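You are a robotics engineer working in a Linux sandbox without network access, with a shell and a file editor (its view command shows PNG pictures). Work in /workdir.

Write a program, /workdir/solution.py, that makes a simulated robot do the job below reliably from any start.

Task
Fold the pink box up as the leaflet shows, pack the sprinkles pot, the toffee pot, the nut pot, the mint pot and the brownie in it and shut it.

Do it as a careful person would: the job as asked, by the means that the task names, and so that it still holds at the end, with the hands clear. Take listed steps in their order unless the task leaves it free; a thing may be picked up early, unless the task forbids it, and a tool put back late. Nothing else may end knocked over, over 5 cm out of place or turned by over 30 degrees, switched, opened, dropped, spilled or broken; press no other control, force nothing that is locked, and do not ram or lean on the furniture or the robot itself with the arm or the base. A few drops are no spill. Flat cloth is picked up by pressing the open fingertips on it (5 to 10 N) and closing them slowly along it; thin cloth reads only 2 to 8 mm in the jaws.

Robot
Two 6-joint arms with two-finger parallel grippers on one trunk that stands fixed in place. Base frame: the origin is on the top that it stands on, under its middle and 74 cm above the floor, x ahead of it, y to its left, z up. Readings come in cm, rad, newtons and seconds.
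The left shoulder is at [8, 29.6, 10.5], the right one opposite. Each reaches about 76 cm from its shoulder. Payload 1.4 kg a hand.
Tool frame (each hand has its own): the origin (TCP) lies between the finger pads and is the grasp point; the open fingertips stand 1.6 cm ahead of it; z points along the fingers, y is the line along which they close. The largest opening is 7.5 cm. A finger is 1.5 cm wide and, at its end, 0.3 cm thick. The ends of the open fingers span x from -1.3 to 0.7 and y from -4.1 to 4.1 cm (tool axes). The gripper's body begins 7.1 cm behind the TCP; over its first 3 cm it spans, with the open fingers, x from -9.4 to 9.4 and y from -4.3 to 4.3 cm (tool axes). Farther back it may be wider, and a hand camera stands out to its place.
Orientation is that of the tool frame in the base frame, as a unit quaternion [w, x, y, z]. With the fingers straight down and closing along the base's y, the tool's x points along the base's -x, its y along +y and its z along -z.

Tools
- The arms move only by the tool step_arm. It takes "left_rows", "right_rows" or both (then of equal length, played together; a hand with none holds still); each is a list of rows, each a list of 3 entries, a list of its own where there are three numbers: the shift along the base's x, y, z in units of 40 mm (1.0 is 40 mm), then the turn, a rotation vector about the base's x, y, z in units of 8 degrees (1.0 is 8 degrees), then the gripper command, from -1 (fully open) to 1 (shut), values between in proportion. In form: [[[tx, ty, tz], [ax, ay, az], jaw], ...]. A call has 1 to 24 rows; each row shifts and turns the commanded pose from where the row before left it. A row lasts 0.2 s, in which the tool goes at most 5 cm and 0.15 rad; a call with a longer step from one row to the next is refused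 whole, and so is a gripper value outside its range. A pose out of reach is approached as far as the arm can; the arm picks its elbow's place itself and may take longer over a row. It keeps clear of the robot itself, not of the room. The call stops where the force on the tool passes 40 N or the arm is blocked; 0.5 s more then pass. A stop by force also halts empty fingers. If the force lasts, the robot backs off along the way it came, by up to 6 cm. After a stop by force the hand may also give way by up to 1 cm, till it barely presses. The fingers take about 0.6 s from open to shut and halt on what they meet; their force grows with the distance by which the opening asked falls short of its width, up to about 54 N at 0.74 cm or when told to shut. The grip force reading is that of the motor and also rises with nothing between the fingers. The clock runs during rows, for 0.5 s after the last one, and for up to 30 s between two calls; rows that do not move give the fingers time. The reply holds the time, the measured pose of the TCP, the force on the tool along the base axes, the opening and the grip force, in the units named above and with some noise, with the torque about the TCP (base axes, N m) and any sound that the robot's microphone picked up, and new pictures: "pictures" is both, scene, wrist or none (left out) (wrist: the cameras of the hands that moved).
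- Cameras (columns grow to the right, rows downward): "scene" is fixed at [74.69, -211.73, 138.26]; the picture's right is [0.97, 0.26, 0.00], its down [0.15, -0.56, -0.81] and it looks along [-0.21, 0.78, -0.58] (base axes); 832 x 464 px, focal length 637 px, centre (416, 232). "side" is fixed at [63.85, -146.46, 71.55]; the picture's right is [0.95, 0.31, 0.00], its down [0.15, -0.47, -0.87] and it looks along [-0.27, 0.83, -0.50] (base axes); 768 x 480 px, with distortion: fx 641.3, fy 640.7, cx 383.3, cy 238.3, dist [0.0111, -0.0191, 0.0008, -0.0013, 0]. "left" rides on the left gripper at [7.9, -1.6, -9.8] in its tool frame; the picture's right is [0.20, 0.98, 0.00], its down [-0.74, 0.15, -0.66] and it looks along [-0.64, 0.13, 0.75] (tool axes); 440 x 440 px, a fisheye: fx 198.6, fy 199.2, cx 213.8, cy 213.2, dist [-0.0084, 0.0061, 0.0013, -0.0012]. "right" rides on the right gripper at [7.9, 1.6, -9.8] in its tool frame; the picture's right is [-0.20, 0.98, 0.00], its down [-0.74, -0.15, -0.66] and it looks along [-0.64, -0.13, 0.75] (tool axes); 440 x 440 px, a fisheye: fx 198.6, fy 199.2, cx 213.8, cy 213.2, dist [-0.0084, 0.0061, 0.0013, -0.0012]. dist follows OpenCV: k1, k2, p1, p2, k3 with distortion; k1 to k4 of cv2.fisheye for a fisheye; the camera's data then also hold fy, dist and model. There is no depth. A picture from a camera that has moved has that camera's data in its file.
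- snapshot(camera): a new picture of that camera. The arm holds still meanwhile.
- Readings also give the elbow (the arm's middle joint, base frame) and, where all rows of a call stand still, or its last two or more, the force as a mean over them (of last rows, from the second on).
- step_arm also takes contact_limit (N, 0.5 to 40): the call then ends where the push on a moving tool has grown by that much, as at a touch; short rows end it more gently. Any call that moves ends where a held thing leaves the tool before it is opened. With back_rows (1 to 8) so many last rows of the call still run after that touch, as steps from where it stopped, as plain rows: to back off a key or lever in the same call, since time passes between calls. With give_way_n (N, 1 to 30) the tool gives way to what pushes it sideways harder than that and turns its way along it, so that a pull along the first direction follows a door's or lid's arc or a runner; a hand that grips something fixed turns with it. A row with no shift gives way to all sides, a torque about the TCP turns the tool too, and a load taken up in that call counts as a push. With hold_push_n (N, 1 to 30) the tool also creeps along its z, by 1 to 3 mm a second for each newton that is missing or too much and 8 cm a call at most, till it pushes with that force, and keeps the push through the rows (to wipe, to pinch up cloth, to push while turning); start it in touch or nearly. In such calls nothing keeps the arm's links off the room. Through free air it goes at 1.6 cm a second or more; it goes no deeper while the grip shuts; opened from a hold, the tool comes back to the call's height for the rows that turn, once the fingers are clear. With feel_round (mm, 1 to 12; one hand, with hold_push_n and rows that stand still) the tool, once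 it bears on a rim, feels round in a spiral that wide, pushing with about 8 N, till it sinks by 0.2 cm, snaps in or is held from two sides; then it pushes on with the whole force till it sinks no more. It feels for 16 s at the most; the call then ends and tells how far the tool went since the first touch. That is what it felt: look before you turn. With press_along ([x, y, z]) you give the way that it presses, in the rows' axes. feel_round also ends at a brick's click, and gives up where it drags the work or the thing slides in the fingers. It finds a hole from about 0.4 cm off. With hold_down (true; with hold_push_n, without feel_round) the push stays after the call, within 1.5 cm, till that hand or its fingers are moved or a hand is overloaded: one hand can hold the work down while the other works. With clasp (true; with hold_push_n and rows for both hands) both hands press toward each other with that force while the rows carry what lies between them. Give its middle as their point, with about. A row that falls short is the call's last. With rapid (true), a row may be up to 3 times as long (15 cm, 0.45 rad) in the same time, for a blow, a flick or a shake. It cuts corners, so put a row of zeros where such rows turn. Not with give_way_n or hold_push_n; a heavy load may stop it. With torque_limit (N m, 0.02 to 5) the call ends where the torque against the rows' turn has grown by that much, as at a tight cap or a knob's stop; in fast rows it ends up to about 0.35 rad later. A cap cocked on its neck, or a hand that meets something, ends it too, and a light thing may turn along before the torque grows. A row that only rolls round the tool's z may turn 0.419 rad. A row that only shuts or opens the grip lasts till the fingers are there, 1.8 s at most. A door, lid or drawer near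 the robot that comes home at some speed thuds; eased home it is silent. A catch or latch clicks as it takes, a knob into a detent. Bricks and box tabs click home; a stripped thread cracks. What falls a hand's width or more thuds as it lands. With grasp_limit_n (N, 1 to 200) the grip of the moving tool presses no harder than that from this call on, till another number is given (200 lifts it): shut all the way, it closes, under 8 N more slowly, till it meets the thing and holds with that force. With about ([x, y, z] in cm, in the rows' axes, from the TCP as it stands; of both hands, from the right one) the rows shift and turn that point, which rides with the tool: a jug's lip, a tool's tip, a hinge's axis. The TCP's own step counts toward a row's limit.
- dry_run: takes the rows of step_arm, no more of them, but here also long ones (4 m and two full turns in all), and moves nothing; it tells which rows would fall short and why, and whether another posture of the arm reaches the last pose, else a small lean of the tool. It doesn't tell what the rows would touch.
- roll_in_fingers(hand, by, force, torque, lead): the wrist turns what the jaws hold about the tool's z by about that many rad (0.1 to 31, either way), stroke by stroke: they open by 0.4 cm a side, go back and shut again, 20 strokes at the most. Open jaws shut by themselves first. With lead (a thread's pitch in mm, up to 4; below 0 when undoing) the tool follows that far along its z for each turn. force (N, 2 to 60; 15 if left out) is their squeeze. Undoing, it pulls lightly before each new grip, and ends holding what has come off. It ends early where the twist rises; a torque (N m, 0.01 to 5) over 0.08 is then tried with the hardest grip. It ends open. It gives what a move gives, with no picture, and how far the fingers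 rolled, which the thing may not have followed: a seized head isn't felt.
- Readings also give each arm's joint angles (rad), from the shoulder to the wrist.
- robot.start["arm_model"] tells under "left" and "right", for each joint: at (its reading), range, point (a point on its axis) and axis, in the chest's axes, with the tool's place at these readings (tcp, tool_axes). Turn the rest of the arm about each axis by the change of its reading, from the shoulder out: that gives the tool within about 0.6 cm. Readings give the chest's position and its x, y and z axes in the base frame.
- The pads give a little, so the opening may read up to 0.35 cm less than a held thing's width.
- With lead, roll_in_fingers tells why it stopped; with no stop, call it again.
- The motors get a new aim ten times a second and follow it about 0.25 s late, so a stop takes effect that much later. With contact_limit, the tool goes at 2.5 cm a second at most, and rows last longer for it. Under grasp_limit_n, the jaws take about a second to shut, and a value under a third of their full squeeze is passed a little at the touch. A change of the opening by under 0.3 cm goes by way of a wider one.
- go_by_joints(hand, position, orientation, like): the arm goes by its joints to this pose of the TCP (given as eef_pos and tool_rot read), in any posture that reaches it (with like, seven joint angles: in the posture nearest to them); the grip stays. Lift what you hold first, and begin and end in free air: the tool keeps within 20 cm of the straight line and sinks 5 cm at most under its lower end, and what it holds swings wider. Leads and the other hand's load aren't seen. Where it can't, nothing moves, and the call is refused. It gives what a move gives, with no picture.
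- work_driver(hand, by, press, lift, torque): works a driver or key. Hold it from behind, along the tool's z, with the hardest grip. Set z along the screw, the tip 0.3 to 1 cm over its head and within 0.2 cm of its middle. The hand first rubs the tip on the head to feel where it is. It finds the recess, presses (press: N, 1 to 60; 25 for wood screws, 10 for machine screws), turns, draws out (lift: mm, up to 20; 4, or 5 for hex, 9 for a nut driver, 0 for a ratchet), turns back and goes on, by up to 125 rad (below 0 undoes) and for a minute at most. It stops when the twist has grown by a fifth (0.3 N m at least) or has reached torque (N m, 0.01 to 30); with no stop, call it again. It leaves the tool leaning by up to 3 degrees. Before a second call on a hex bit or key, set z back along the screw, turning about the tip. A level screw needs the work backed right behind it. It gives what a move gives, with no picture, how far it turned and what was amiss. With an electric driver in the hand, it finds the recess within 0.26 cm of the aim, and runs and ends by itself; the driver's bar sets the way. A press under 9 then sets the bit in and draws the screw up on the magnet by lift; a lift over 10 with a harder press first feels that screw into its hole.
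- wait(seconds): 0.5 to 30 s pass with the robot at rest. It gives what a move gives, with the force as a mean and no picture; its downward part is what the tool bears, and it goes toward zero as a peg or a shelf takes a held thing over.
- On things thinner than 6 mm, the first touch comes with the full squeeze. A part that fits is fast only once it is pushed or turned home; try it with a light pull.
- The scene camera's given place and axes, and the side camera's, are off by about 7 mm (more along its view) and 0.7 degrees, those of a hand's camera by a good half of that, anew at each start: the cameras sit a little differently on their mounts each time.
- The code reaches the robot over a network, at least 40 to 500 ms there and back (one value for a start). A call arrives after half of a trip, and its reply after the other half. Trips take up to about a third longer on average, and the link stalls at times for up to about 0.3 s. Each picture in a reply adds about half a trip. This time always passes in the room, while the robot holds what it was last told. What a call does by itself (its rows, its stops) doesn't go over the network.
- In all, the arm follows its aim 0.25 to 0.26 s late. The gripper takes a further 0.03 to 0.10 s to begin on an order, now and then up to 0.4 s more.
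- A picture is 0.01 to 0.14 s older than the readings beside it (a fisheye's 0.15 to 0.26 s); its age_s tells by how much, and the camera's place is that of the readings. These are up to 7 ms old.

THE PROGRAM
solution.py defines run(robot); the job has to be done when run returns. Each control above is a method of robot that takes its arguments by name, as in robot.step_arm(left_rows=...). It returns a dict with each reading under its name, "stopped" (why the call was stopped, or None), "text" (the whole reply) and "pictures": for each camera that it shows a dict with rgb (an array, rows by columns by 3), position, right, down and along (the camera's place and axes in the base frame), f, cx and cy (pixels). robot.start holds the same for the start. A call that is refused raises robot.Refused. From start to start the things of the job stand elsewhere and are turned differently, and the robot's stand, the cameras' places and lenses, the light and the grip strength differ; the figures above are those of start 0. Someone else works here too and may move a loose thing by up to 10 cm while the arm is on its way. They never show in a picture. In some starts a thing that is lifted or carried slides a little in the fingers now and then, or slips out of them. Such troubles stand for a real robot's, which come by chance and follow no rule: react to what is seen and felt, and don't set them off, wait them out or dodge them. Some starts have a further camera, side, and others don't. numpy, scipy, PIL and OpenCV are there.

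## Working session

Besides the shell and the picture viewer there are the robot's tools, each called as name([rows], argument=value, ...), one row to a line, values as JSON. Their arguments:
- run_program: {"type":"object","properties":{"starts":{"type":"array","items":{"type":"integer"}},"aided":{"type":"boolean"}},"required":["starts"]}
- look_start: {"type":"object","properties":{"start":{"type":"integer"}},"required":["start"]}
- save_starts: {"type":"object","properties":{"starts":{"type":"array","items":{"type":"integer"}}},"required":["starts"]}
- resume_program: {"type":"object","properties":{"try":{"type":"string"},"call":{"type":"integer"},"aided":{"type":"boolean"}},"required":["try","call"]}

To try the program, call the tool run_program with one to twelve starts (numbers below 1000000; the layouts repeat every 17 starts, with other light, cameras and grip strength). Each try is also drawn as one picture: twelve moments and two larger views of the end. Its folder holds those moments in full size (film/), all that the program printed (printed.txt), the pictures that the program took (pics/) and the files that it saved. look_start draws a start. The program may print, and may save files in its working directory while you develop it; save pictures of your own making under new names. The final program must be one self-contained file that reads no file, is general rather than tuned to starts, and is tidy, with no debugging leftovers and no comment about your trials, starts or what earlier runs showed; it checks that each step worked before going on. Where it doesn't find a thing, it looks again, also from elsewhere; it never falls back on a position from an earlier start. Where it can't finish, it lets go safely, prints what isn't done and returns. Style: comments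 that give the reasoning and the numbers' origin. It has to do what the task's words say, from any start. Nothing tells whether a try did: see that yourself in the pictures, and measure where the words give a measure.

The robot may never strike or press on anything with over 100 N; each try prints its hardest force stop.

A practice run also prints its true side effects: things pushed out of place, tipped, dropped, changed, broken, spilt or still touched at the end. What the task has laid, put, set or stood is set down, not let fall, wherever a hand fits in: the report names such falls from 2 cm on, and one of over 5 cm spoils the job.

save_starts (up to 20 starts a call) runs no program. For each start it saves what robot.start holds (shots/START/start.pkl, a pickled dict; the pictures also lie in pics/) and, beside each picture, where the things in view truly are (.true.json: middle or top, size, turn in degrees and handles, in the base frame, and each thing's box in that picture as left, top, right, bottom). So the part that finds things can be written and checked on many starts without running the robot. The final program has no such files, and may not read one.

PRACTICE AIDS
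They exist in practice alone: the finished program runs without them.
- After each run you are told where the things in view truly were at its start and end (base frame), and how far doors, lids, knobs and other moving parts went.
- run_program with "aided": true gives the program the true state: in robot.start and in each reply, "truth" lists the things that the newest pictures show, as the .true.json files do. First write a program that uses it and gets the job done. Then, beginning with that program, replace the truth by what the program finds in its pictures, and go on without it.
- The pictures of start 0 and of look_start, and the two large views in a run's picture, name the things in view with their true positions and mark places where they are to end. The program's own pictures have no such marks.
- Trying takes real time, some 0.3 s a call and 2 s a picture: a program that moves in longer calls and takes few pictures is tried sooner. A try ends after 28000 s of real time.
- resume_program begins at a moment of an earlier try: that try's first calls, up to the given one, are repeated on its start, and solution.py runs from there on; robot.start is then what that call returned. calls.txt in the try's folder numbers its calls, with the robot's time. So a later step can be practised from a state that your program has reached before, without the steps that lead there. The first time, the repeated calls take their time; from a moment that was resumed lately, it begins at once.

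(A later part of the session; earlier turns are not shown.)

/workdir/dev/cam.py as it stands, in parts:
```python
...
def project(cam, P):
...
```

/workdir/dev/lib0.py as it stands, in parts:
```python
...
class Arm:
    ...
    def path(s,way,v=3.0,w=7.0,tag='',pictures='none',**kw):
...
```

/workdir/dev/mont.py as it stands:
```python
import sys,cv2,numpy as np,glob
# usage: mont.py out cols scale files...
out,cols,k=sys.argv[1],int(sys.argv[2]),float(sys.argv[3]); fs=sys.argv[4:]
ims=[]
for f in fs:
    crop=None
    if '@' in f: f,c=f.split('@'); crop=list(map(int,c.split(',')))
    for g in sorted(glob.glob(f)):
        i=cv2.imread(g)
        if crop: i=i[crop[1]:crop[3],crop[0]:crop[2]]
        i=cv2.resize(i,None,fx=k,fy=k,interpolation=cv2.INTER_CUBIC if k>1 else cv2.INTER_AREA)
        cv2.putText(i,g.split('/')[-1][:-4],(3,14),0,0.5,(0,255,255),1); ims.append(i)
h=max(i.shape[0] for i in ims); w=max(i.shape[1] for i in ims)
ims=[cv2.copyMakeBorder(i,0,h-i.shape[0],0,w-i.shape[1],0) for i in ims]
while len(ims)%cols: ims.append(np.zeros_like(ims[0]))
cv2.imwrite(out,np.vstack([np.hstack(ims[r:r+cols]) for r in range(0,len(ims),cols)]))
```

run_program(starts=[9,16,8], aided=true)

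```text
start 9: the program ran to its end; ended at 51 s after 36 calls; force stops 0; side effects: none; picture: runs/013_start9/film.png
truly, at the start (base frame, cm): pink box middle [27.6, -28.6, 0.2], turned 55.0 degrees; sprinkles pot middle [55.1, -45.6, 1.4], turned -38.0 degrees; pink box inside top [27.5, -28.5, 0.3], turned 55.0 degrees; toffee pot middle [20.1, 0.4, 1.4], turned -152.0 degrees; nut pot middle [35.6, -57.5, 1.4], turned 55.0 degrees; mint pot middle [42.3, -67.2, 1.4], turned -33.0 degrees; brownie middle [63.3, -55.0, 1.2], turned 154.0 degrees; black shaft seal middle [28.3, 15.6, 0.7], turned -43.0 degrees; pink box left side middle [21.1, -37.8, 0.2], turned to 0.0 degrees (shut 90.0, open 0.0); pink box left front ear middle [30.8, -44.5, 0.2], turned to -0.0 degrees (shut 90.0, open 0.0); pink box left back ear middle [11.6, -31.0, 0.2], turned to 0.0 degrees (shut 90.0, open 0.0); pink box front wall middle [37.2, -35.3, 0.2], turned to -0.0 degrees (shut 90.0, open 0.0); pink box wall top middle [39.6, -37.0, 0.2], turned to -0.0 degrees (shut 90.0, open 0.0); pink box inner wall middle [41.9, -38.6, 0.2], turned to 0.0 degrees (shut 90.0, open 0.0); pink box back wall middle [18.0, -21.8, 0.2], turned to -0.0 degrees (shut 90.0, open 0.0); pink box left lid wing middle [2.7, -23.6, 0.2], turned to 0.0 degrees (shut 90.0, open 0.0)
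truly, at the end (base frame, cm): pink box middle [27.6, -28.6, 0.2], turned 55.0 degrees; sprinkles pot middle [55.1, -45.6, 1.4], turned -38.0 degrees; pink box inside top [27.5, -28.5, 0.3], turned 55.0 degrees; toffee pot middle [20.1, 0.4, 1.4], turned -152.0 degrees; nut pot middle [35.6, -57.5, 1.4], turned 55.0 degrees; mint pot middle [42.3, -67.2, 1.4], turned -33.0 degrees; brownie middle [63.3, -55.0, 1.2], turned 154.0 degrees; pink box left side middle [21.1, -37.8, 0.2], turned to 0.0 degrees (shut 90.0, open 0.0); pink box front wall middle [37.2, -35.3, 0.2], turned to -0.0 degrees (shut 90.0, open 0.0); pink box right side middle [34.0, -19.4, 0.2], turned to 0.0 degrees (shut 90.0, open 0.0); pink box back wall middle [18.0, -21.8, 0.2], turned to -0.0 degrees (shut 90.0, open 0.0); pink box wall top middle [39.6, -37.0, 0.2], turned to -0.0 degrees (shut 90.0, open 0.0); black shaft seal middle [28.3, 15.6, 0.7], turned -43.0 degrees; pink box left front ear middle [30.8, -44.5, 0.2], turned to -0.0 degrees (shut 90.0, open 0.0); pink box left back ear middle [11.6, -31.0, 0.2], turned to 0.0 degrees (shut 90.0, open 0.0); pink box right front ear middle [43.6, -26.2, 0.2], turned to -0.0 degrees (shut 90.0, open 0.0)
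truly, parts that move: pink box left side turns from 90 (shut) to 0 (open) degrees: 0 at the start, 0 to 0 on the way, 0 at the end; pink box left front ear turns from 90 (shut) to 0 (open) degrees: -0 at the start, -0 to -0 on the way, -0 at the end; pink box left back ear turns from 90 (shut) to 0 (open) degrees: 0 at the start, 0 to 0 on the way, 0 at the end; pink box front wall turns from 90 (shut) to 0 (open) degrees: -0 at the start, -0 to -0 on the way, -0 at the end; pink box wall top turns from 90 (shut) to 0 (open) degrees: -0 at the start, -0 to -0 on the way, -0 at the end; pink box inner wall turns from 90 (shut) to 0 (open) degrees: 0 at the start, 0 to 0 on the way, 0 at the end; pink box back wall turns from 90 (shut) to 0 (open) degrees: -0 at the start, -0 to -0 on the way, -0 at the end; pink box left lid wing turns from 90 (shut) to 0 (open) degrees: 0 at the start, 0 to 0 on the way, 0 at the end
0,0,12       t=2.8 r cmd[ 27.6 -28.6  12. ] err[-0.22 -0.15 -0.03] rerr[0.4 0.2 2.1] F[-0.5, -0.7, -0.5] o=7.48 g=0.0  
0,-10,12     t=4.8 r cmd[ 35.79 -34.34  12.  ] err[-0.08  0.22 -0.2 ] rerr[ 0.7  0.7 -0.6] F[-1.9, 1.0, -1.6] o=7.48 g=0.0  
0,-16,8      t=6.8 r cmd[ 40.71 -37.78   8.  ] err[-0.29  0.11 -0.22] rerr[-0.5  0.1 -0.7] F[-2.3, 0.8, -0.8] o=7.48 g=0.1  
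0,-6,22      t=9.3 r cmd[ 32.51 -32.04  22.  ] err[ 0.17  0.46 -0.1 ] rerr[ 0.9 -0.4  1.2] F[0.3, -0.4, -1.9] o=7.48 g=0.1  
4,6,13       t=11.8 r cmd[ 24.98 -21.88  13.  ] err[-0.36 -0.54  0.  ] rerr[-0.9  0.1  0.4] F[0.9, -0.1, 0.7] o=7.48 g=0.1  
4,10,10      t=14.2 r cmd[ 21.7  -19.59  10.  ] err[-0.23 -0.14 -0.04] rerr[-0.3  0.5 -1.2] F[2.2, 1.0, 1.4] o=7.48 g=0.1  
8,14,10      t=16.1 r cmd[ 20.72 -14.02  10.  ] err[-0.13 -0.19 -0.08] rerr[ 0.1  0.4 -0.9] F[-1.0, -1.3, -0.7] o=7.48 g=0.0  
8,14,10      t=19.0 r cmd[ 20.72 -14.02  10.  ] err[-0.15 -0.1  -0.07] rerr[-0.6  0.3 -1.8] F[-0.4, 0.8, 1.1] o=7.48 g=0.0  
6,2,10       t=21.7 r cmd[ 29.4  -22.54  10.  ] err[ 0.21  0.35 -0.34] rerr[ 1.5 -0.5  0.9] F[-1.9, -1.7, -0.6] o=7.48 g=0.0  
10,0,6       t=24.8 r cmd[ 33.34 -20.41   6.  ] err[0.13 0.21 0.03] rerr[1.5 0.5 1.1] F[-2.0, -1.7, 0.0] o=7.48 g=0.0  ['the right forearm leant on something, up to 4 N']
10,0,6       t=28.2 r cmd[ 33.34 -20.41   6.  ] err[-0.27 -0.22 -0.23] rerr[-1.1  1.  -0.6] F[1.8, 0.4, 0.3] o=7.48 g=0.1  
0,-8,8       t=31.6 r cmd[ 34.15 -33.19   8.  ] err[ 0.31  0.09 -0.02] rerr[ 0.3 -1.3  1.2] F[-1.5, 1.4, -0.8] o=7.48 g=0.0  
0,-12,6      t=33.8 r cmd[ 37.43 -35.48   6.  ] err[-0.2   0.24 -0.12] rerr[0.8 0.7 1.3] F[2.3, -0.1, 0.3] o=7.48 g=0.1  
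0,-12,6      t=36.1 r cmd[ 37.43 -35.48   6.  ] err[-0.79  0.4  -0.63] rerr[0.9 2.3 0.7] F[1.6, -0.4, 0.6] o=7.48 g=0.1  
-8,-4,6      t=39.8 r cmd[ 26.29 -37.45   6.  ] err[ 0.1  -0.31 -0.15] rerr[-0.3 -0.2 -1.6] F[0.1, 1.7, -0.2] o=7.48 g=0.1  
-8,-4,6      t=43.0 r cmd[ 26.29 -37.45   6.  ] err[ 0.16  0.46 -0.21] rerr[ 1.9 -0.7  1. ] F[-1.8, -0.2, -0.7] o=7.48 g=0.1  
0,-10,6      t=46.3 r cmd[ 35.79 -34.34   6.  ] err[ 0.19 -0.09  0.  ] rerr[-0.7 -0.8 -1.7] F[-1.9, 0.3, -1.1] o=7.48 g=0.1  
0,0,12       t=49.9 r cmd[ 27.6 -28.6  12. ] err[ 0.28 -0.23 -0.14] rerr[-0.5 -0.6  1.2] F[1.9, -0.2, 0.6] o=7.48 g=0.0

start 16: the program ran to its end; ended at 39 s after 36 calls; force stops 0; side effects: none; picture: runs/013_start16/film.png
truly, at the start (base frame, cm): pink box middle [26.8, -27.5, 0.2], turned 53.0 degrees; sprinkles pot middle [41.5, -20.9, 1.6], turned -27.0 degrees; pink box inside top [26.7, -27.4, 0.3], turned 53.0 degrees; toffee pot middle [33.0, -11.2, 1.4], turned 139.0 degrees; nut pot middle [58.0, -31.1, 1.4], turned 42.0 degrees; mint pot middle [49.5, -51.3, 1.4], turned -127.0 degrees; brownie middle [55.1, -38.4, 1.2], turned 124.0 degrees; black shaft seal middle [28.3, 15.6, 0.7], turned -43.0 degrees; pink box left front ear middle [29.4, -43.5, 0.2], turned to 0.0 degrees (shut 90.0, open 0.0); pink box left side middle [20.0, -36.5, 0.2], turned to -0.0 degrees (shut 90.0, open 0.0); pink box left back ear middle [10.7, -29.4, 0.2], turned to 0.0 degrees (shut 90.0, open 0.0); pink box front wall middle [36.1, -34.6, 0.2], turned to 0.0 degrees (shut 90.0, open 0.0); pink box wall top middle [38.4, -36.4, 0.2], turned to 0.0 degrees (shut 90.0, open 0.0); pink box inner wall middle [40.7, -38.1, 0.2], turned to 0.0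 degrees (shut 90.0, open 0.0); box leaflet middle [46.8, -2.1, 13.3], turned -48.0 degrees; pink box back wall middle [17.5, -20.4, 0.2], turned to -0.0 degrees (shut 90.0, open 0.0)
truly, at the end (base frame, cm): pink box middle [26.8, -27.5, 0.2], turned 53.0 degrees; sprinkles pot middle [41.5, -20.9, 1.6], turned -27.0 degrees; pink box inside top [26.7, -27.4, 0.3], turned 53.0 degrees; toffee pot middle [33.0, -11.2, 1.4], turned 139.0 degrees; nut pot middle [58.0, -31.1, 1.4], turned 42.0 degrees; mint pot middle [49.5, -51.3, 1.4], turned -127.0 degrees; brownie middle [55.1, -38.4, 1.2], turned 124.0 degrees; pink box left side middle [20.0, -36.5, 0.2], turned to -0.0 degrees (shut 90.0, open 0.0); pink box right side middle [33.6, -18.6, 0.2], turned to -0.0 degrees (shut 90.0, open 0.0); pink box front wall middle [36.1, -34.6, 0.2], turned to 0.0 degrees (shut 90.0, open 0.0); pink box back wall middle [17.5, -20.4, 0.2], turned to -0.0 degrees (shut 90.0, open 0.0); pink box wall top middle [38.4, -36.4, 0.2], turned to 0.0 degrees (shut 90.0, open 0.0); black shaft seal middle [28.3, 15.6, 0.7], turned -43.0 degrees; pink box left back ear middle [10.7, -29.4, 0.2], turned to 0.0 degrees (shut 90.0, open 0.0); pink box left front ear middle [29.4, -43.5, 0.2], turned to 0.0 degrees (shut 90.0, open 0.0); pink box right back ear middle [24.3, -11.5, 0.2], turned to 0.0 degrees (shut 90.0, open 0.0)
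truly, parts that move: pink box left front ear turns from 90 (shut) to 0 (open) degrees: 0 at the start, 0 to 0 on the way, 0 at the end; pink box left side turns from 90 (shut) to 0 (open) degrees: -0 at the start, -0 to -0 on the way, -0 at the end; pink box left back ear turns from 90 (shut) to 0 (open) degrees: 0 at the start, 0 to 0 on the way, 0 at the end; pink box front wall turns from 90 (shut) to 0 (open) degrees: 0 at the start, 0 to 0 on the way, 0 at the end; pink box wall top turns from 90 (shut) to 0 (open) degrees: 0 at the start, 0 to 0 on the way, 0 at the end; pink box inner wall turns from 90 (shut) to 0 (open) degrees: 0 at the start, 0 to 0 on the way, 0 at the end; pink box back wall turns from 90 (shut) to 0 (open) degrees: -0 at the start, -0 to -0 on the way, -0 at the end; pink box right side turns from 90 (shut) to 0 (open) degrees: -0 at the start, -0 to -0 on the way, -0 at the end
0,0,12       t=2.8 r cmd[ 26.8 -27.5  12. ] err[-0.34 -0.03  0.02] rerr[0.6 0.3 2.1] F[-2.3, 1.2, -1.7] o=7.51 g=0.0  
0,-10,12     t=4.2 r cmd[ 34.79 -33.52  12.  ] err[-0.3   0.3  -0.09] rerr[ 0.8  0.5 -0.8] F[-1.9, 0.3, -0.4] o=7.51 g=0.0  
0,-16,8      t=5.5 r cmd[ 39.58 -37.13   8.  ] err[-0.17 -0.03  0.05] rerr[-0.7  0.  -1. ] F[-2.3, 1.0, 0.0] o=7.51 g=0.0  
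0,-6,22      t=7.3 r cmd[ 31.59 -31.11  22.  ] err[ 0.4   0.2  -0.21] rerr[ 0.9 -0.3  1.2] F[-0.6, -0.3, -1.0] o=7.51 g=0.0  
4,6,13       t=9.1 r cmd[ 24.42 -20.69  13.  ] err[-0.14 -0.42  0.07] rerr[-1.1  0.1  0.6] F[0.3, -0.7, 0.3] o=7.51 g=0.0  
4,10,10      t=10.8 r cmd[ 21.22 -18.29  10.  ] err[-0.03 -0.05  0.09] rerr[-0.2  0.4 -1.1] F[0.6, 0.0, 0.8] o=7.51 g=0.1  
8,14,10      t=12.0 r cmd[ 20.43 -12.69  10.  ] err[-0.1  -0.    0.02] rerr[-0.   0.2 -0.8] F[-1.8, -1.2, -1.1] o=7.51 g=0.0  
8,14,10      t=14.3 r cmd[ 20.43 -12.69  10.  ] err[-0.06 -0.13 -0.02] rerr[-0.4  0.4 -1.6] F[1.3, 2.0, 0.9] o=7.51 g=0.1  
6,2,10       t=16.4 r cmd[ 28.81 -21.5   10.  ] err[ 0.34  0.34 -0.23] rerr[ 1.3 -0.5  0.9] F[-2.5, -1.0, -1.0] o=7.51 g=0.1  
   !! margin 0.02 [ 32.82 -19.51   6.  ] [0.56 0.54 1.54 1.52 2.14 1.22]
10,0,6       t=18.8 r cmd[ 32.82 -19.51   6.  ] err[ 0.01  0.19 -0.09] rerr[1.1 0.6 1.2] F[-3.0, -1.5, -0.4] o=7.51 g=0.1  
10,0,6       t=21.4 r cmd[ 32.82 -19.51   6.  ] err[-0.32 -0.42 -0.29] rerr[-1.7  1.6 -1. ] F[2.4, 0.0, 0.1] o=7.51 g=0.0  
0,-8,8       t=24.2 r cmd[ 33.19 -32.31   8.  ] err[0.14 0.16 0.06] rerr[ 0.3 -0.8  1.2] F[-2.4, 0.5, -0.9] o=7.51 g=0.1  
0,-12,6      t=25.6 r cmd[ 36.38 -34.72   6.  ] err[-0.4   0.39 -0.07] rerr[0.6 1.2 1.6] F[1.9, -0.5, 0.2] o=7.51 g=0.0  
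0,-12,6      t=27.3 r cmd[ 36.38 -34.72   6.  ] err[-0.58  0.35 -0.52] rerr[1.1 2.  0.7] F[1.5, -1.4, 0.5] o=7.51 g=0.1  
-8,-4,6      t=30.4 r cmd[ 25.18 -36.3    6.  ] err[ 0.33 -0.32 -0.03] rerr[-0.5 -0.  -1.9] F[0.2, 1.2, -1.2] o=7.51 g=0.0  
-8,-4,6      t=32.8 r cmd[ 25.18 -36.3    6.  ] err[ 0.3   0.39 -0.2 ] rerr[ 1.5 -0.4  1. ] F[-1.3, -2.0, -1.1] o=7.51 g=0.0  
0,-10,6      t=35.5 r cmd[ 34.79 -33.52   6.  ] err[ 0.04 -0.    0.06] rerr[-0.5 -0.8 -1.4] F[-2.9, -0.1, -0.4] o=7.51 g=0.0  
0,0,12       t=38.4 r cmd[ 26.8 -27.5  12. ] err[ 0.21 -0.12  0.01] rerr[-0.3 -0.4  1.4] F[1.9, 0.0, 1.0] o=7.51 g=0.1

start 8: the program ran to its end; ended at 39 s after 36 calls; force stops 0; side effects: none; picture: runs/013_start8/film.png
truly, at the start (base frame, cm): pink box middle [24.2, -37.0, 0.2], turned 58.0 degrees; sprinkles pot middle [55.9, -40.4, 1.4], turned 70.0 degrees; pink box inside top [24.1, -36.9, 0.3], turned 58.0 degrees; toffee pot middle [26.2, -2.6, 1.4], turned 29.0 degrees; nut pot middle [48.3, -53.3, 1.4], turned -91.0 degrees; mint pot middle [58.1, -55.6, 1.4], turned -99.0 degrees; brownie middle [43.2, -24.4, 1.2], turned 114.0 degrees; pink box left side middle [18.2, -46.5, 0.2], turned to 0.0 degrees (shut 90.0, open 0.0); pink box left front ear middle [28.2, -52.8, 0.2], turned to -0.0 degrees (shut 90.0, open 0.0); black shaft seal middle [28.3, 15.6, 0.7], turned -43.0 degrees; pink box left back ear middle [8.3, -40.3, 0.2], turned to 0.0 degrees (shut 90.0, open 0.0); pink box front wall middle [34.1, -43.3, 0.2], turned to -0.0 degrees (shut 90.0, open 0.0); pink box wall top middle [36.6, -44.8, 0.2], turned to -0.0 degrees (shut 90.0, open 0.0); pink box back wall middle [14.3, -30.8, 0.2], turned to -0.0 degrees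 (shut 90.0, open 0.0); pink box inner wall middle [39.0, -46.3, 0.2], turned to -0.0 degrees (shut 90.0, open 0.0); pink box left lid wing middle [-0.9, -33.3, 0.2], turned to 0.0 degrees (shut 90.0, open 0.0)
truly, at the end (base frame, cm): pink box middle [24.2, -37.0, 0.2], turned 58.0 degrees; sprinkles pot middle [55.9, -40.4, 1.4], turned 70.0 degrees; pink box inside top [24.1, -36.9, 0.3], turned 58.0 degrees; toffee pot middle [26.2, -2.6, 1.4], turned 29.0 degrees; nut pot middle [48.3, -53.3, 1.4], turned -91.0 degrees; mint pot middle [58.1, -55.6, 1.4], turned -99.0 degrees; brownie middle [43.2, -24.4, 1.2], turned 114.0 degrees; pink box left side middle [18.2, -46.5, 0.2], turned to 0.0 degrees (shut 90.0, open 0.0); pink box right side middle [30.2, -27.5, 0.2], turned to 0.0 degrees (shut 90.0, open 0.0); pink box front wall middle [34.1, -43.3, 0.2], turned to -0.0 degrees (shut 90.0, open 0.0); pink box back wall middle [14.3, -30.8, 0.2], turned to -0.0 degrees (shut 90.0, open 0.0); pink box wall top middle [36.6, -44.8, 0.2], turned to -0.0 degrees (shut 90.0, open 0.0); black shaft seal middle [28.3, 15.6, 0.7], turned -43.0 degrees; pink box left front ear middle [28.2, -52.8, 0.2], turned to -0.0 degrees (shut 90.0, open 0.0); pink box left back ear middle [8.3, -40.3, 0.2], turned to 0.0 degrees (shut 90.0, open 0.0); pink box right front ear middle [40.1, -33.8, 0.2], turned to -0.0 degrees (shut 90.0, open 0.0)
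truly, parts that move: pink box left side turns from 90 (shut) to 0 (open) degrees: 0 at the start, 0 to 0 on the way, 0 at the end; pink box left front ear turns from 90 (shut) to 0 (open) degrees: -0 at the start, -0 to -0 on the way, -0 at the end; pink box left back ear turns from 90 (shut) to 0 (open) degrees: 0 at the start, 0 to 0 on the way, 0 at the end; pink box front wall turns from 90 (shut) to 0 (open) degrees: -0 at the start, -0 to -0 on the way, -0 at the end; pink box wall top turns from 90 (shut) to 0 (open) degrees: -0 at the start, -0 to -0 on the way, -0 at the end; pink box back wall turns from 90 (shut) to 0 (open) degrees: -0 at the start, -0 to -0 on the way, -0 at the end; pink box inner wall turns from 90 (shut) to 0 (open) degrees: -0 at the start, -0 to -0 on the way, -0 at the end; pink box left lid wing turns from 90 (shut) to 0 (open) degrees: 0 at the start, 0 to 0 on the way, 0 at the end
0,0,12       t=2.1 r cmd[ 24.2 -37.   12. ] err[-0.41 -0.16 -0.02] rerr[0.3 0.3 2.2] F[0.6, -0.4, 1.5] o=7.52 g=0.0  
0,-10,12     t=3.6 r cmd[ 32.68 -42.3   12.  ] err[-0.16  0.36  0.02] rerr[ 1.   0.4 -0.5] F[-2.4, 1.7, 0.0] o=7.52 g=0.0  
0,-16,8      t=4.9 r cmd[ 37.77 -45.48   8.  ] err[0.17 0.03 0.06] rerr[-0.2 -0.2 -0.3] F[-2.6, 0.6, -0.8] o=7.52 g=0.1  
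0,-6,22      t=6.8 r cmd[ 29.29 -40.18  22.  ] err[ 0.38 -0.01 -0.27] rerr[ 0.3 -0.7  0.8] F[0.1, -0.4, 0.2] o=7.52 g=0.0  
4,6,13       t=8.8 r cmd[ 21.23 -30.43  13.  ] err[-0.   -0.28 -0.26] rerr[-0.6 -0.4  0.7] F[-0.1, -1.4, -0.1] o=7.52 g=0.0  
4,10,10      t=10.5 r cmd[ 17.84 -28.31  10.  ] err[-0.07 -0.04  0.04] rerr[-0.2  0.6 -1.2] F[0.4, -0.3, 0.6] o=7.52 g=0.1  
8,14,10      t=11.8 r cmd[ 16.57 -22.8   10.  ] err[-0.21 -0.14 -0.06] rerr[-0.2  0.5  0.4] F[0.1, -0.2, -1.0] o=7.52 g=0.1  
8,14,10      t=14.2 r cmd[ 16.57 -22.8   10.  ] err[-0.04 -0.05  0.03] rerr[-0.7  0.2 -1.6] F[1.2, 0.7, 0.8] o=7.52 g=0.0  
6,2,10       t=16.3 r cmd[ 25.68 -30.85  10.  ] err[ 0.1   0.33 -0.25] rerr[ 1.3 -0.   0.8] F[-2.2, -0.1, -0.8] o=7.52 g=0.1  
10,0,6       t=18.8 r cmd[ 29.5  -28.52   6.  ] err[-0.1   0.32 -0.12] rerr[1.2 1.2 1. ] F[-1.6, -1.1, -0.2] o=7.52 g=0.2  
10,0,6       t=21.5 r cmd[ 29.5  -28.52   6.  ] err[-0.07 -0.33 -0.1 ] rerr[-1.6  1.3 -1.3] F[-0.1, 0.2, 1.1] o=7.52 g=0.0  
0,-8,8       t=24.2 r cmd[ 30.98 -41.24   8.  ] err[0.18 0.2  0.05] rerr[ 0.4 -1.2  1.4] F[-0.9, 1.7, -1.2] o=7.52 g=0.1  
0,-12,6      t=25.9 r cmd[ 34.38 -43.36   6.  ] err[-0.26  0.33 -0.09] rerr[0.6 0.6 1.1] F[1.1, -1.1, -0.2] o=7.52 g=0.0  
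0,-12,6      t=27.6 r cmd[ 34.38 -43.36   6.  ] err[-0.75  0.42 -0.67] rerr[0.7 2.3 0.1] F[1.0, -0.1, 1.1] o=7.52 g=0.0  
-8,-4,6      t=30.7 r cmd[ 23.35 -45.9    6.  ] err[0.32 0.01 0.17] rerr[ 0.3 -0.4 -1.8] F[-0.1, 2.1, -1.0] o=7.52 g=0.0  
-8,-4,6      t=33.2 r cmd[ 23.35 -45.9    6.  ] err[ 0.19  0.69 -0.12] rerr[ 2.2 -0.1  1.3] F[0.6, -0.8, 1.0] o=7.52 g=0.0  
0,-10,6      t=36.0 r cmd[ 32.68 -42.3    6.  ] err[-0.   -0.04  0.  ] rerr[-0.8 -0.6 -1.7] F[-2.6, 0.3, -1.0] o=7.52 g=0.0  
0,0,12       t=38.9 r cmd[ 24.2 -37.   12. ] err[ 0.13 -0.18 -0.12] rerr[-0.5  0.   1.3] F[1.2, -0.6, -0.8] o=7.52 g=0.0
```

```bash
cd /workdir && ls runs/013_start9 runs/013_start9/pics | head -60; python3 dev/mont.py pics/m.png 5 0.75 'runs/013_start9/pics/*right.png'
```

```text
runs/013_start9:
calls.txt
film
film.png
log.pkl
pics
printed.txt
solution.py

runs/013_start9/pics:
000_left.json
000_left.png
000_right.json
000_right.png
000_scene.json
000_scene.png
000_side.json
000_side.png
002_right.json
002_right.png
004_right.json
004_right.png
007_right.json
007_right.png
009_right.json
009_right.png
012_right.json
012_right.png
014_right.json
014_right.png
016_right.json
016_right.png
019_right.json
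019_right.png
021_right.json
021_right.png
024_right.json
024_right.png
026_right.json
026_right.png
029_right.json
029_right.png
031_right.json
031_right.png
033_right.json
033_right.png
036_right.json
036_right.png
038_right.json
038_right.png
041_right.json
041_right.png
043_right.json
043_right.png
```

View /workdir/pics/m.png

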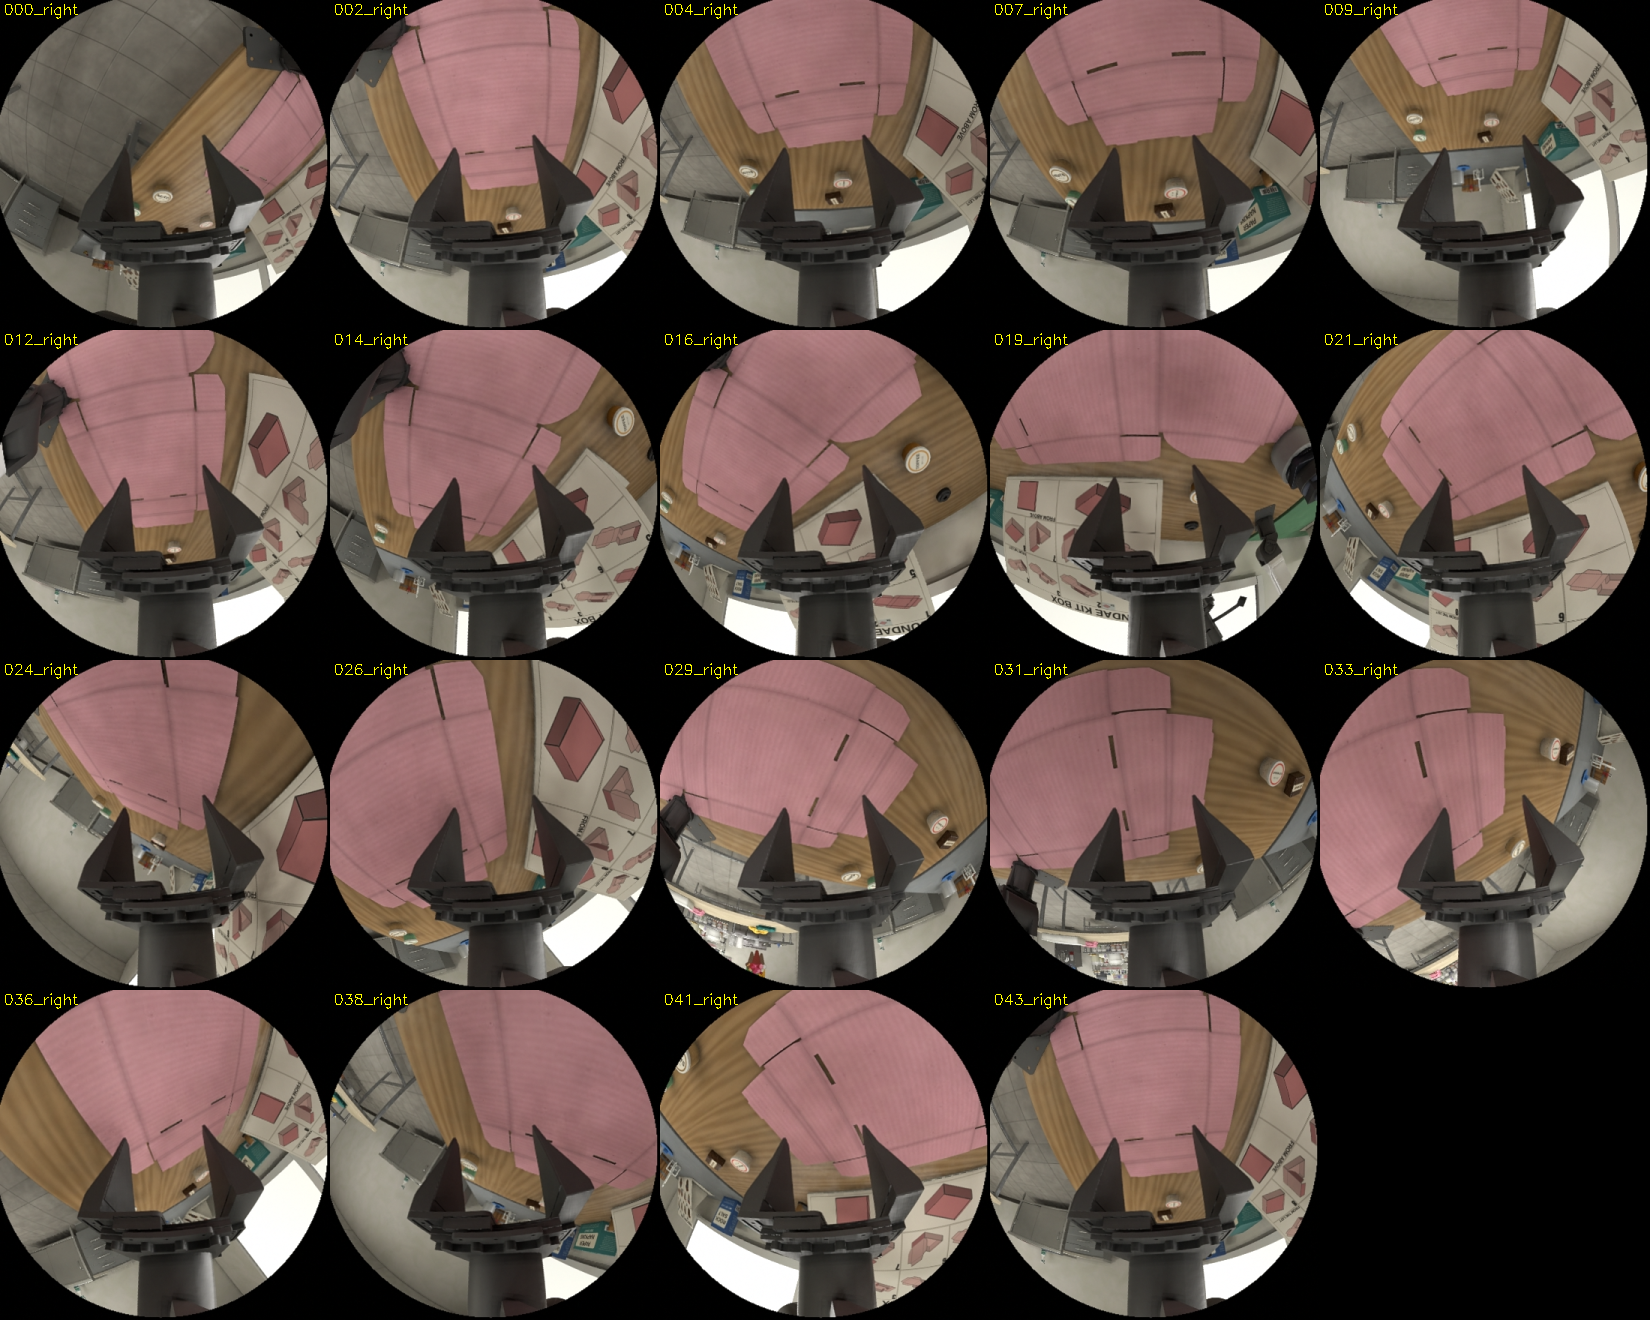

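```bash
cd /workdir && cat > dev/rect.py <<'E'
import sys,pickle; sys.path.insert(0,'dev')
import numpy as np,cv2,cam
log=pickle.load(open(sys.argv[1]+'/log.pkl','rb'))
t=[t for t in log[0]['truth'] if t['name']=='pink box'][0]
print(t); print({k:v for k,v in log[1]['pictures']['right'].items() if k!='rgb'})
c=np.array(t['centre']); a=np.radians(t['yaw']); R=np.array([[np.cos(a),-np.sin(a),0],[np.sin(a),np.cos(a),0],[0,0,1]])
k=10
Xb,Yb=np.meshgrid(np.arange(-18,18,1/k),np.arange(38,-24,-1/k))
P=np.stack([Xb,Yb,0*Xb+0.3],-1)@R.T+[c[0],c[1],0]
ims=[]
for i in map(int,sys.argv[2:]):
    p=log[i]['pictures']['right']; uv=cam.project(p,P).astype(np.float32)
    im=cv2.remap(p['rgb'],uv[...,0],uv[...,1],cv2.INTER_CUBIC)
    for x in (-13.8,-8.65,8.65,13.8): cv2.line(im,(int((x+18)*k),0),(int((x+18)*k),999),(0,255,0),1)
    for y in (-20,-14.27,-9.15,9.15,14.28,31.6): cv2.line(im,(0,int((38-y)*k)),(999,int((38-y)*k)),(0,255,0),1)
    ims.append(im)
cv2.imwrite('pics/m.png',np.hstack(ims)[...,::-1])
E
python3 dev/rect.py runs/013_start9 1 3 5 8 13
```

```text
{'name': 'pink box', 'centre': [27.6, -28.6, 0.2], 'size': [17.3, 18.3, 0.3], 'yaw': 55.0, 'tilt': 0, 'foot_top_z': [0.0, 0.3]}
{'position': array([ 22.02, -22.89,  21.87]), 'right': array([0.7209, 0.6931, 0.0011]), 'down': array([ 0.5263, -0.5486,  0.6497]), 'along': array([ 0.4509, -0.4678, -0.7602]), 'f': 198.6, 'cx': 213.8, 'cy': 213.2, 'fy': 199.2, 'dist': array([-0.0084,  0.0061,  0.0013, -0.0012]), 'model': 'fisheye', 'age_s': 0.194}
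```

View /workdir/pics/m.png

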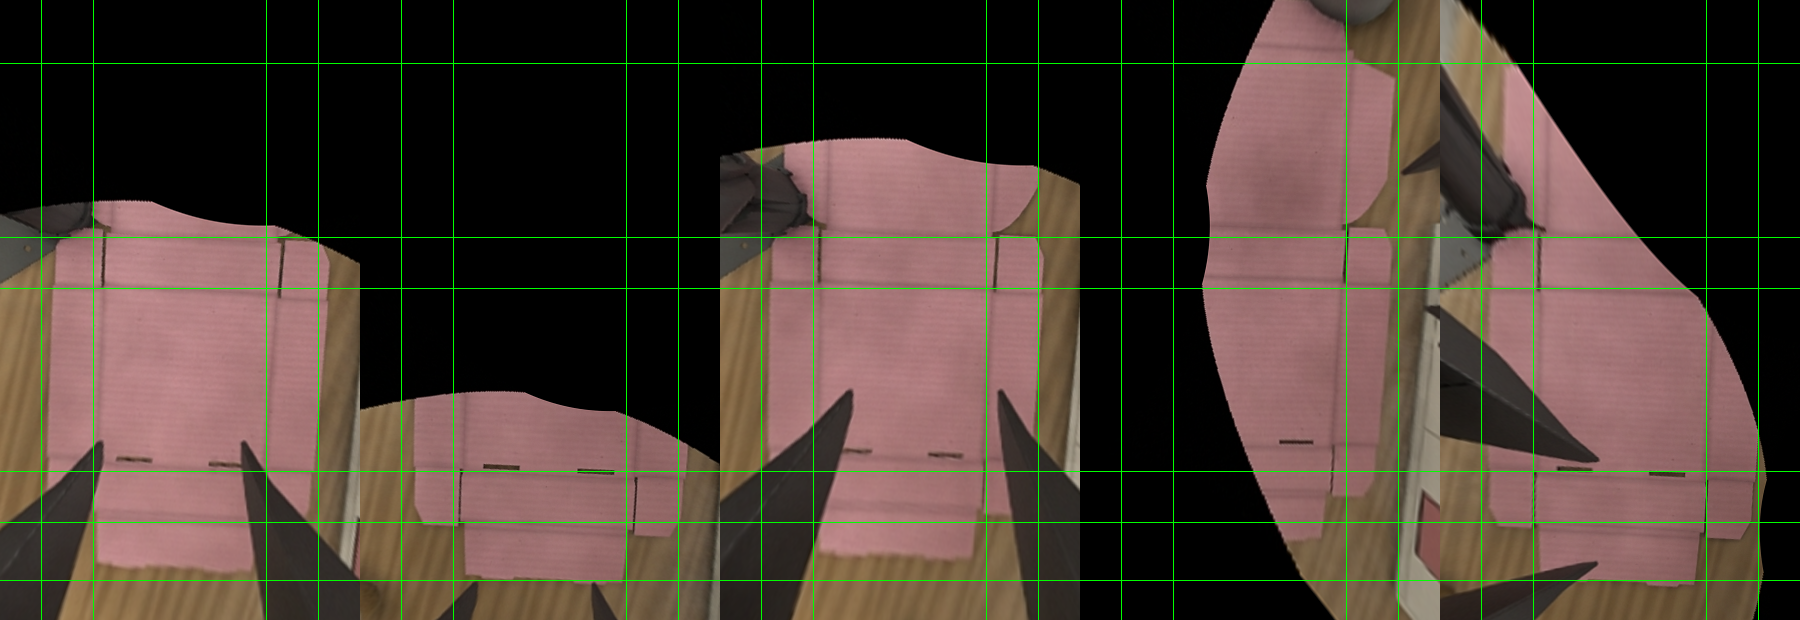

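```bash
cd /workdir
python3 dev/mont.py pics/m.png 2 2.0 runs/013_start9/pics/007_right.png runs/013_start9/pics/019_right.png runs/013_start16/pics/031_right.png runs/013_start8/pics/016_right.png; python3 - <<'E'
import glob,json
seen={}
for f in glob.glob('/workdir/shots/*/pics/*.true.json'):
    for t in json.load(open(f))['things']:
        if 'pink' in t['name'] and t['name'] not in seen: seen[t['name']]=(f,t)
for k,v in seen.items(): print(v[1])
E
```

```text
{'name': 'pink box', 'centre': [28.0, -39.6, 0.2], 'size': [17.3, 18.3, 0.3], 'yaw': 65.0, 'tilt': 0, 'foot_top_z': [0.0, 0.3], 'box': [302, 267, 421, 310]}
{'name': 'pink box inside', 'top': [27.8, -39.6, 0.3], 'size': [14.6, 14.6], 'yaw': 65.0}
{'name': 'pink box left side', 'centre': [23.2, -49.8, 0.2], 'moves': 'turns', 'axis': [-0.9, 0.43, 0.0], 'pivot': [24.3, -47.5, 0.2], 'now': 0.0, 'shut_open': [90.0, 0.0], 'box': [281, 283, 348, 317]}
{'name': 'pink box left back ear', 'centre': [12.6, -44.8, 0.2], 'handles': [[11.1, -42.9, 0.2]], 'moves': 'turns', 'axis': [0.43, 0.9, 0.0], 'pivot': [15.2, -46.1, 0.2], 'now': 0.0, 'shut_open': [90.0, 0.0], 'box': [274, 275, 302, 288]}
{'name': 'pink box left front ear', 'centre': [33.8, -54.8, 0.2], 'handles': [[36.3, -54.8, 0.2]], 'moves': 'turns', 'axis': [-0.43, -0.9, 0.0], 'pivot': [31.1, -53.6, 0.2], 'now': -0.0, 'shut_open': [90.0, 0.0], 'box': [326, 309, 365, 327]}
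{'name': 'pink box back wall', 'centre': [17.4, -34.6, 0.2], 'moves': 'turns', 'axis': [0.43, 0.9, 0.0], 'pivot': [19.7, -35.7, 0.2], 'now': -0.0, 'shut_open': [90.0, 0.0], 'box': [291, 260, 371, 283]}
{'name': 'pink box left lid wing', 'centre': [2.6, -39.0, 0.2], 'handles': [[0.9, -39.8, 0.2]], 'moves': 'turns', 'axis': [-0.9, 0.43, 0.0], 'pivot': [3.7, -37.3, 0.2], 'now': 0.0, 'shut_open': [90.0, 0.0], 'box': [246, 255, 291, 276]}
{'name': 'pink box front wall', 'centre': [38.6, -44.6, 0.2], 'moves': 'turns', 'axis': [-0.43, -0.9, 0.0], 'pivot': [36.3, -43.5, 0.2], 'now': -0.0, 'shut_open': [90.0, 0.0], 'box': [349, 290, 439, 320]}
{'name': 'pink box lid', 'centre': [7.2, -29.9, 0.2], 'moves': 'turns', 'axis': [0.43, 0.9, 0.0], 'pivot': [15.1, -33.6, 0.2], 'now': 0.0, 'shut_open': [90.0, 0.0], 'box': [259, 243, 357, 275]}
{'name': 'pink box wall top', 'centre': [41.2, -45.9, 0.2], 'moves': 'turns', 'axis': [-0.43, -0.9, 0.0], 'pivot': [40.9, -45.7, 0.2], 'now': -0.0, 'shut_open': [90.0, 0.0], 'box': [366, 298, 439, 321]}
{'name': 'pink box inner wall', 'centre': [33.4, -30.4, 0.2], 'handles': [[34.7, -31.5, 0.2]], 'moves': 'turns', 'axis': [-0.64, -0.77, 0.0], 'pivot': [31.4, -28.8, 0.2], 'now': 0.0, 'shut_open': [90.0, 0.0], 'box': [347, 293, 456, 325]}
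{'name': 'pink box right lid wing', 'centre': [8.6, 3.5, 0.2], 'handles': [[8.7, 5.4, 0.2]], 'moves': 'turns', 'axis': [0.77, -0.64, 0.0], 'pivot': [7.6, 1.8, 0.2], 'now': 0.0, 'shut_open': [90.0, 0.0], 'box': [489, 222, 520, 246]}
{'name': 'pink box lid flap', 'centre': [42.2, -6.1, 0.2], 'handles': [[42.9, -7.3, 0.2]], 'moves': 'turns', 'axis': [-0.85, -0.53, 0.0], 'pivot': [41.1, -4.3, 0.2], 'now': 0.0, 'shut_open': [90.0, 0.0], 'box': [181, 247, 256, 267]}
{'name': 'pink box right front ear', 'centre': [37.4, -20.9, 0.2], 'handles': [[38.8, -22.7, 0.2]], 'moves': 'turns', 'axis': [-0.68, -0.74, 0.0], 'pivot': [35.3, -18.8, 0.2], 'now': -0.0, 'shut_open': [90.0, 0.0], 'box': [446, 284, 467, 292]}
```

View /workdir/pics/m.png

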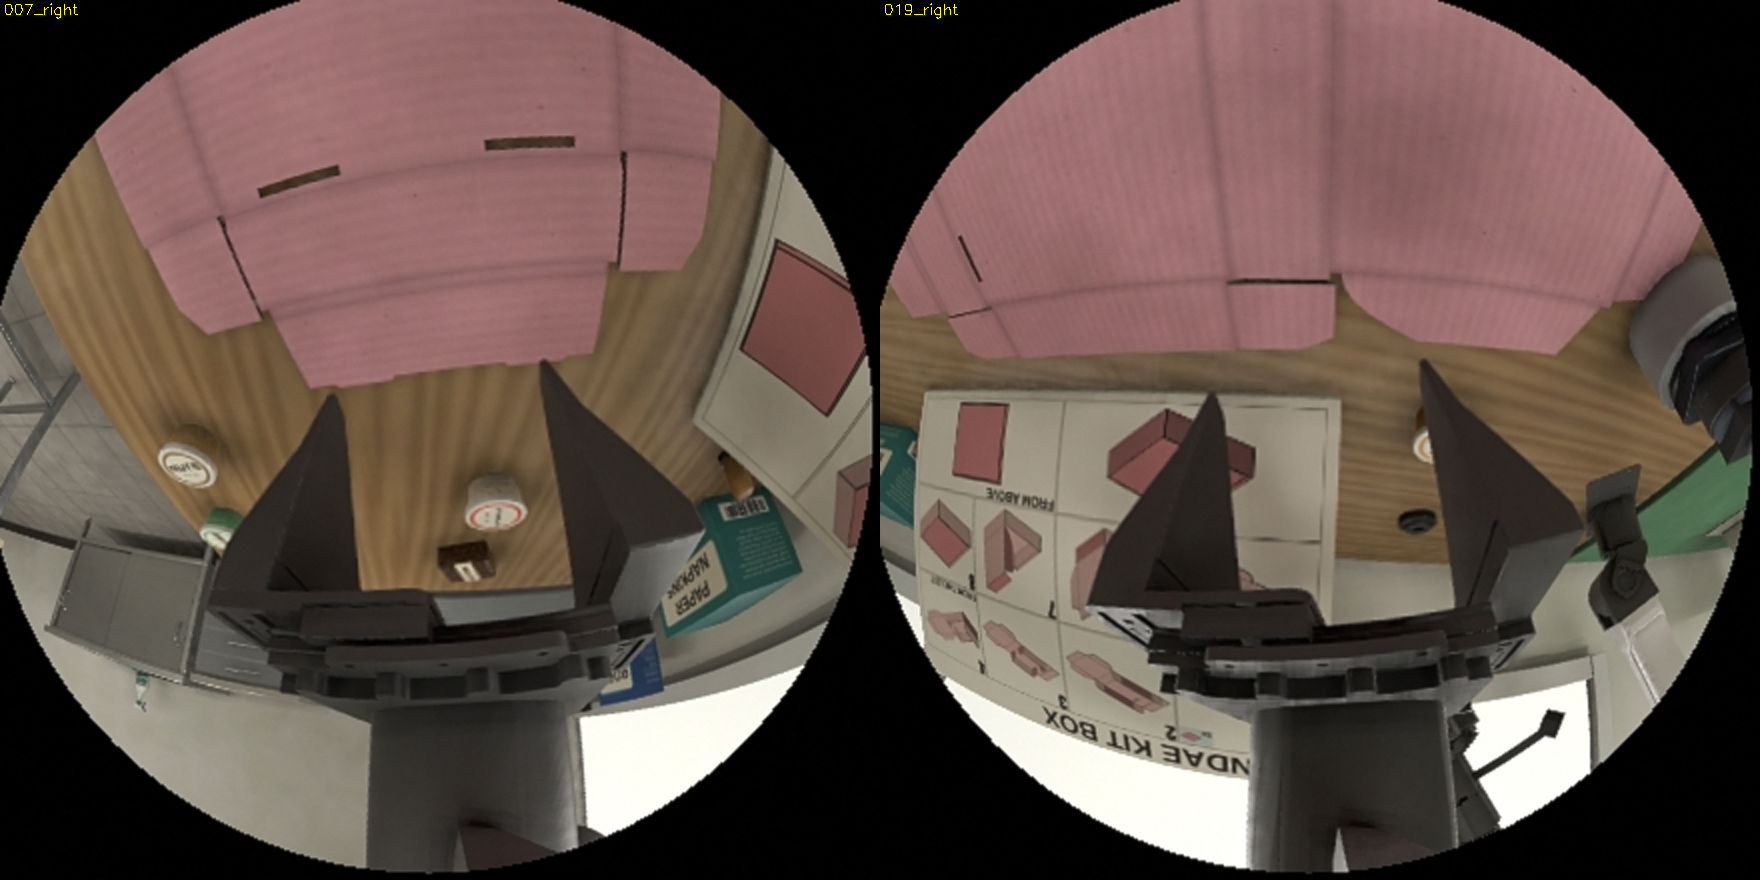

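```bash
cd /workdir && cat > dev/vis.py <<'E'
# ---------------------------------------------------------------- cameras
class Camera:
    """A picture with its lens; R (columns: right, down, along) and p place it."""
    def __init__(s, pic):
        s.rgb = pic['rgb']; s.pic = pic
        s.p = np.array(pic['position'], float)
        u, _, vt = np.linalg.svd(np.stack([pic['right'], pic['down'], pic['along']], 1).astype(float))
        s.R = u @ vt
        s.f = np.array([pic['f'], pic.get('fy', pic['f'])]); s.c = np.array([pic['cx'], pic['cy']])
        s.model = pic.get('model'); s.k = pic.get('dist')
    def lens(s, Q):
        x, y, z = Q[..., 0], Q[..., 1], Q[..., 2]
        if s.model == 'fisheye':
            r = np.hypot(x, y) + 1e-9; t = np.arctan2(r, z); k = s.k; t2 = np.minimum(t * t, 2.0)
            g = t * (1 + t2 * (k[0] + t2 * (k[1] + t2 * (k[2] + t2 * k[3])))) / r
            a, b = x * g, y * g
        else:
            z = np.maximum(z, 1e-3); a, b = x / z, y / z
            if s.model == 'radial':
                k1, k2, p1, p2, k3 = s.k; r2 = np.minimum(a * a + b * b, 1.5); g = 1 + r2 * (k1 + r2 * (k2 + r2 * k3))
                a, b = a * g + 2 * p1 * a * b + p2 * (r2 + 2 * a * a), b * g + p1 * (r2 + 2 * b * b) + 2 * p2 * a * b
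        return np.stack([a, b], -1) * s.f + s.c
    def project(s, P): return s.lens((np.asarray(P, float) - s.p) @ s.R)
    def local_rays(s, uv):
        want = (np.asarray(uv, float) - s.c) / s.f; ab = want.copy()
        for _ in range(6):
            if s.model == 'fisheye':
                t = np.linalg.norm(ab, axis=-1, keepdims=True) + 1e-9
                Q = np.concatenate([ab / t * np.sin(t), np.cos(t)], -1)
            else:
                Q = np.concatenate([ab, np.ones_like(ab[..., :1])], -1)
            ab += want - (s.lens(Q) - s.c) / s.f
        return Q / np.linalg.norm(Q, axis=-1, keepdims=True)
    def rays(s, uv): return s.local_rays(uv) @ s.R.T
    def on_plane(s, uv, z):
        d = s.rays(uv); return s.p + d * ((z - s.p[2]) / d[..., 2:3])
def sample(img, uv):
    uv = np.asarray(uv, np.float32); sh = uv.shape[:-1]; uv = uv.reshape(-1, 2)
    n = len(uv); pad = -n % 256
    m = np.vstack([uv, np.zeros((pad, 2), np.float32)]).reshape(-1, 256, 2)
    out = cv2.remap(img, m[..., 0], m[..., 1], cv2.INTER_LINEAR, borderMode=cv2.BORDER_REPLICATE)
    return out.reshape(n + pad, -1)[:n].reshape(sh + img.shape[2:])
E
cat > dev/t1.py <<'E'
import pickle,sys
exec(open('dev/lib0.py').read()); exec(open('dev/kin.py').read()); exec(open('dev/vis.py').read())
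import matplotlib
E
python3 -c "import matplotlib" ; cat > dev/t1.py <<'E'
import pickle,sys
exec(open('dev/lib0.py').read()); exec(open('dev/kin.py').read()); exec(open('dev/vis.py').read())
import cam
ims=[]
for f in ['runs/013_start9/log.pkl','runs/013_start16/log.pkl','runs/013_start8/log.pkl']:
    log=pickle.load(open(f,'rb'))
    for i in (3,8):
        im=log[i]['pictures']['right']['rgb'].astype(np.float32)+4
        l=np.log(cv2.GaussianBlur(im,(0,0),0.7)); a=l[...,0]-l[...,1]; b=l[...,2]-l[...,1]
        print(f,i,im[60,220],a[60,220],b[60,220],im[250,220],a[250,220],b[250,220])
        ims.append(np.vstack([np.clip(a*400+60,0,255),np.clip(b*250+180,0,255),np.clip((a+b)*250+100,0,255)]))
cv2.imwrite('pics/m.png',cv2.resize(np.hstack(ims),None,fx=.7,fy=.7))
E
python3 dev/t1.py
```

```text
runs/013_start9/log.pkl 3 [156. 112. 112.] 0.3311367 -0.0019335747 [120.  95.  65.] 0.23326397 -0.3741126
runs/013_start9/log.pkl 8 [142. 101. 102.] 0.33954477 0.006816864 [162. 152. 136.] 0.061546803 -0.11361551
runs/013_start16/log.pkl 3 [180. 129. 134.] 0.33677483 0.036075115 [107.  84.  58.] 0.24287033 -0.3674407
runs/013_start16/log.pkl 8 [140.  98. 102.] 0.35503244 0.03765011 [155. 146. 133.] 0.06101513 -0.09637499
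runs/013_start8/log.pkl 3 [195. 144. 147.] 0.304399 0.023602009 [163. 152. 130.] 0.066892624 -0.15354013
runs/013_start8/log.pkl 8 [78. 72. 66.] 0.07357597 -0.08653307 [92. 76. 55.] 0.19192266 -0.3218584Traceback (most recent call last):
  File "<string>", line 1, in <module>
    import matplotlib
ModuleNotFoundError: No module named 'matplotlib'
[ WARN:0@0.683] global loadsave.cpp:1063 imwrite_ Unsupported depth image for selected encoder is fallbacked to CV_8U.
```

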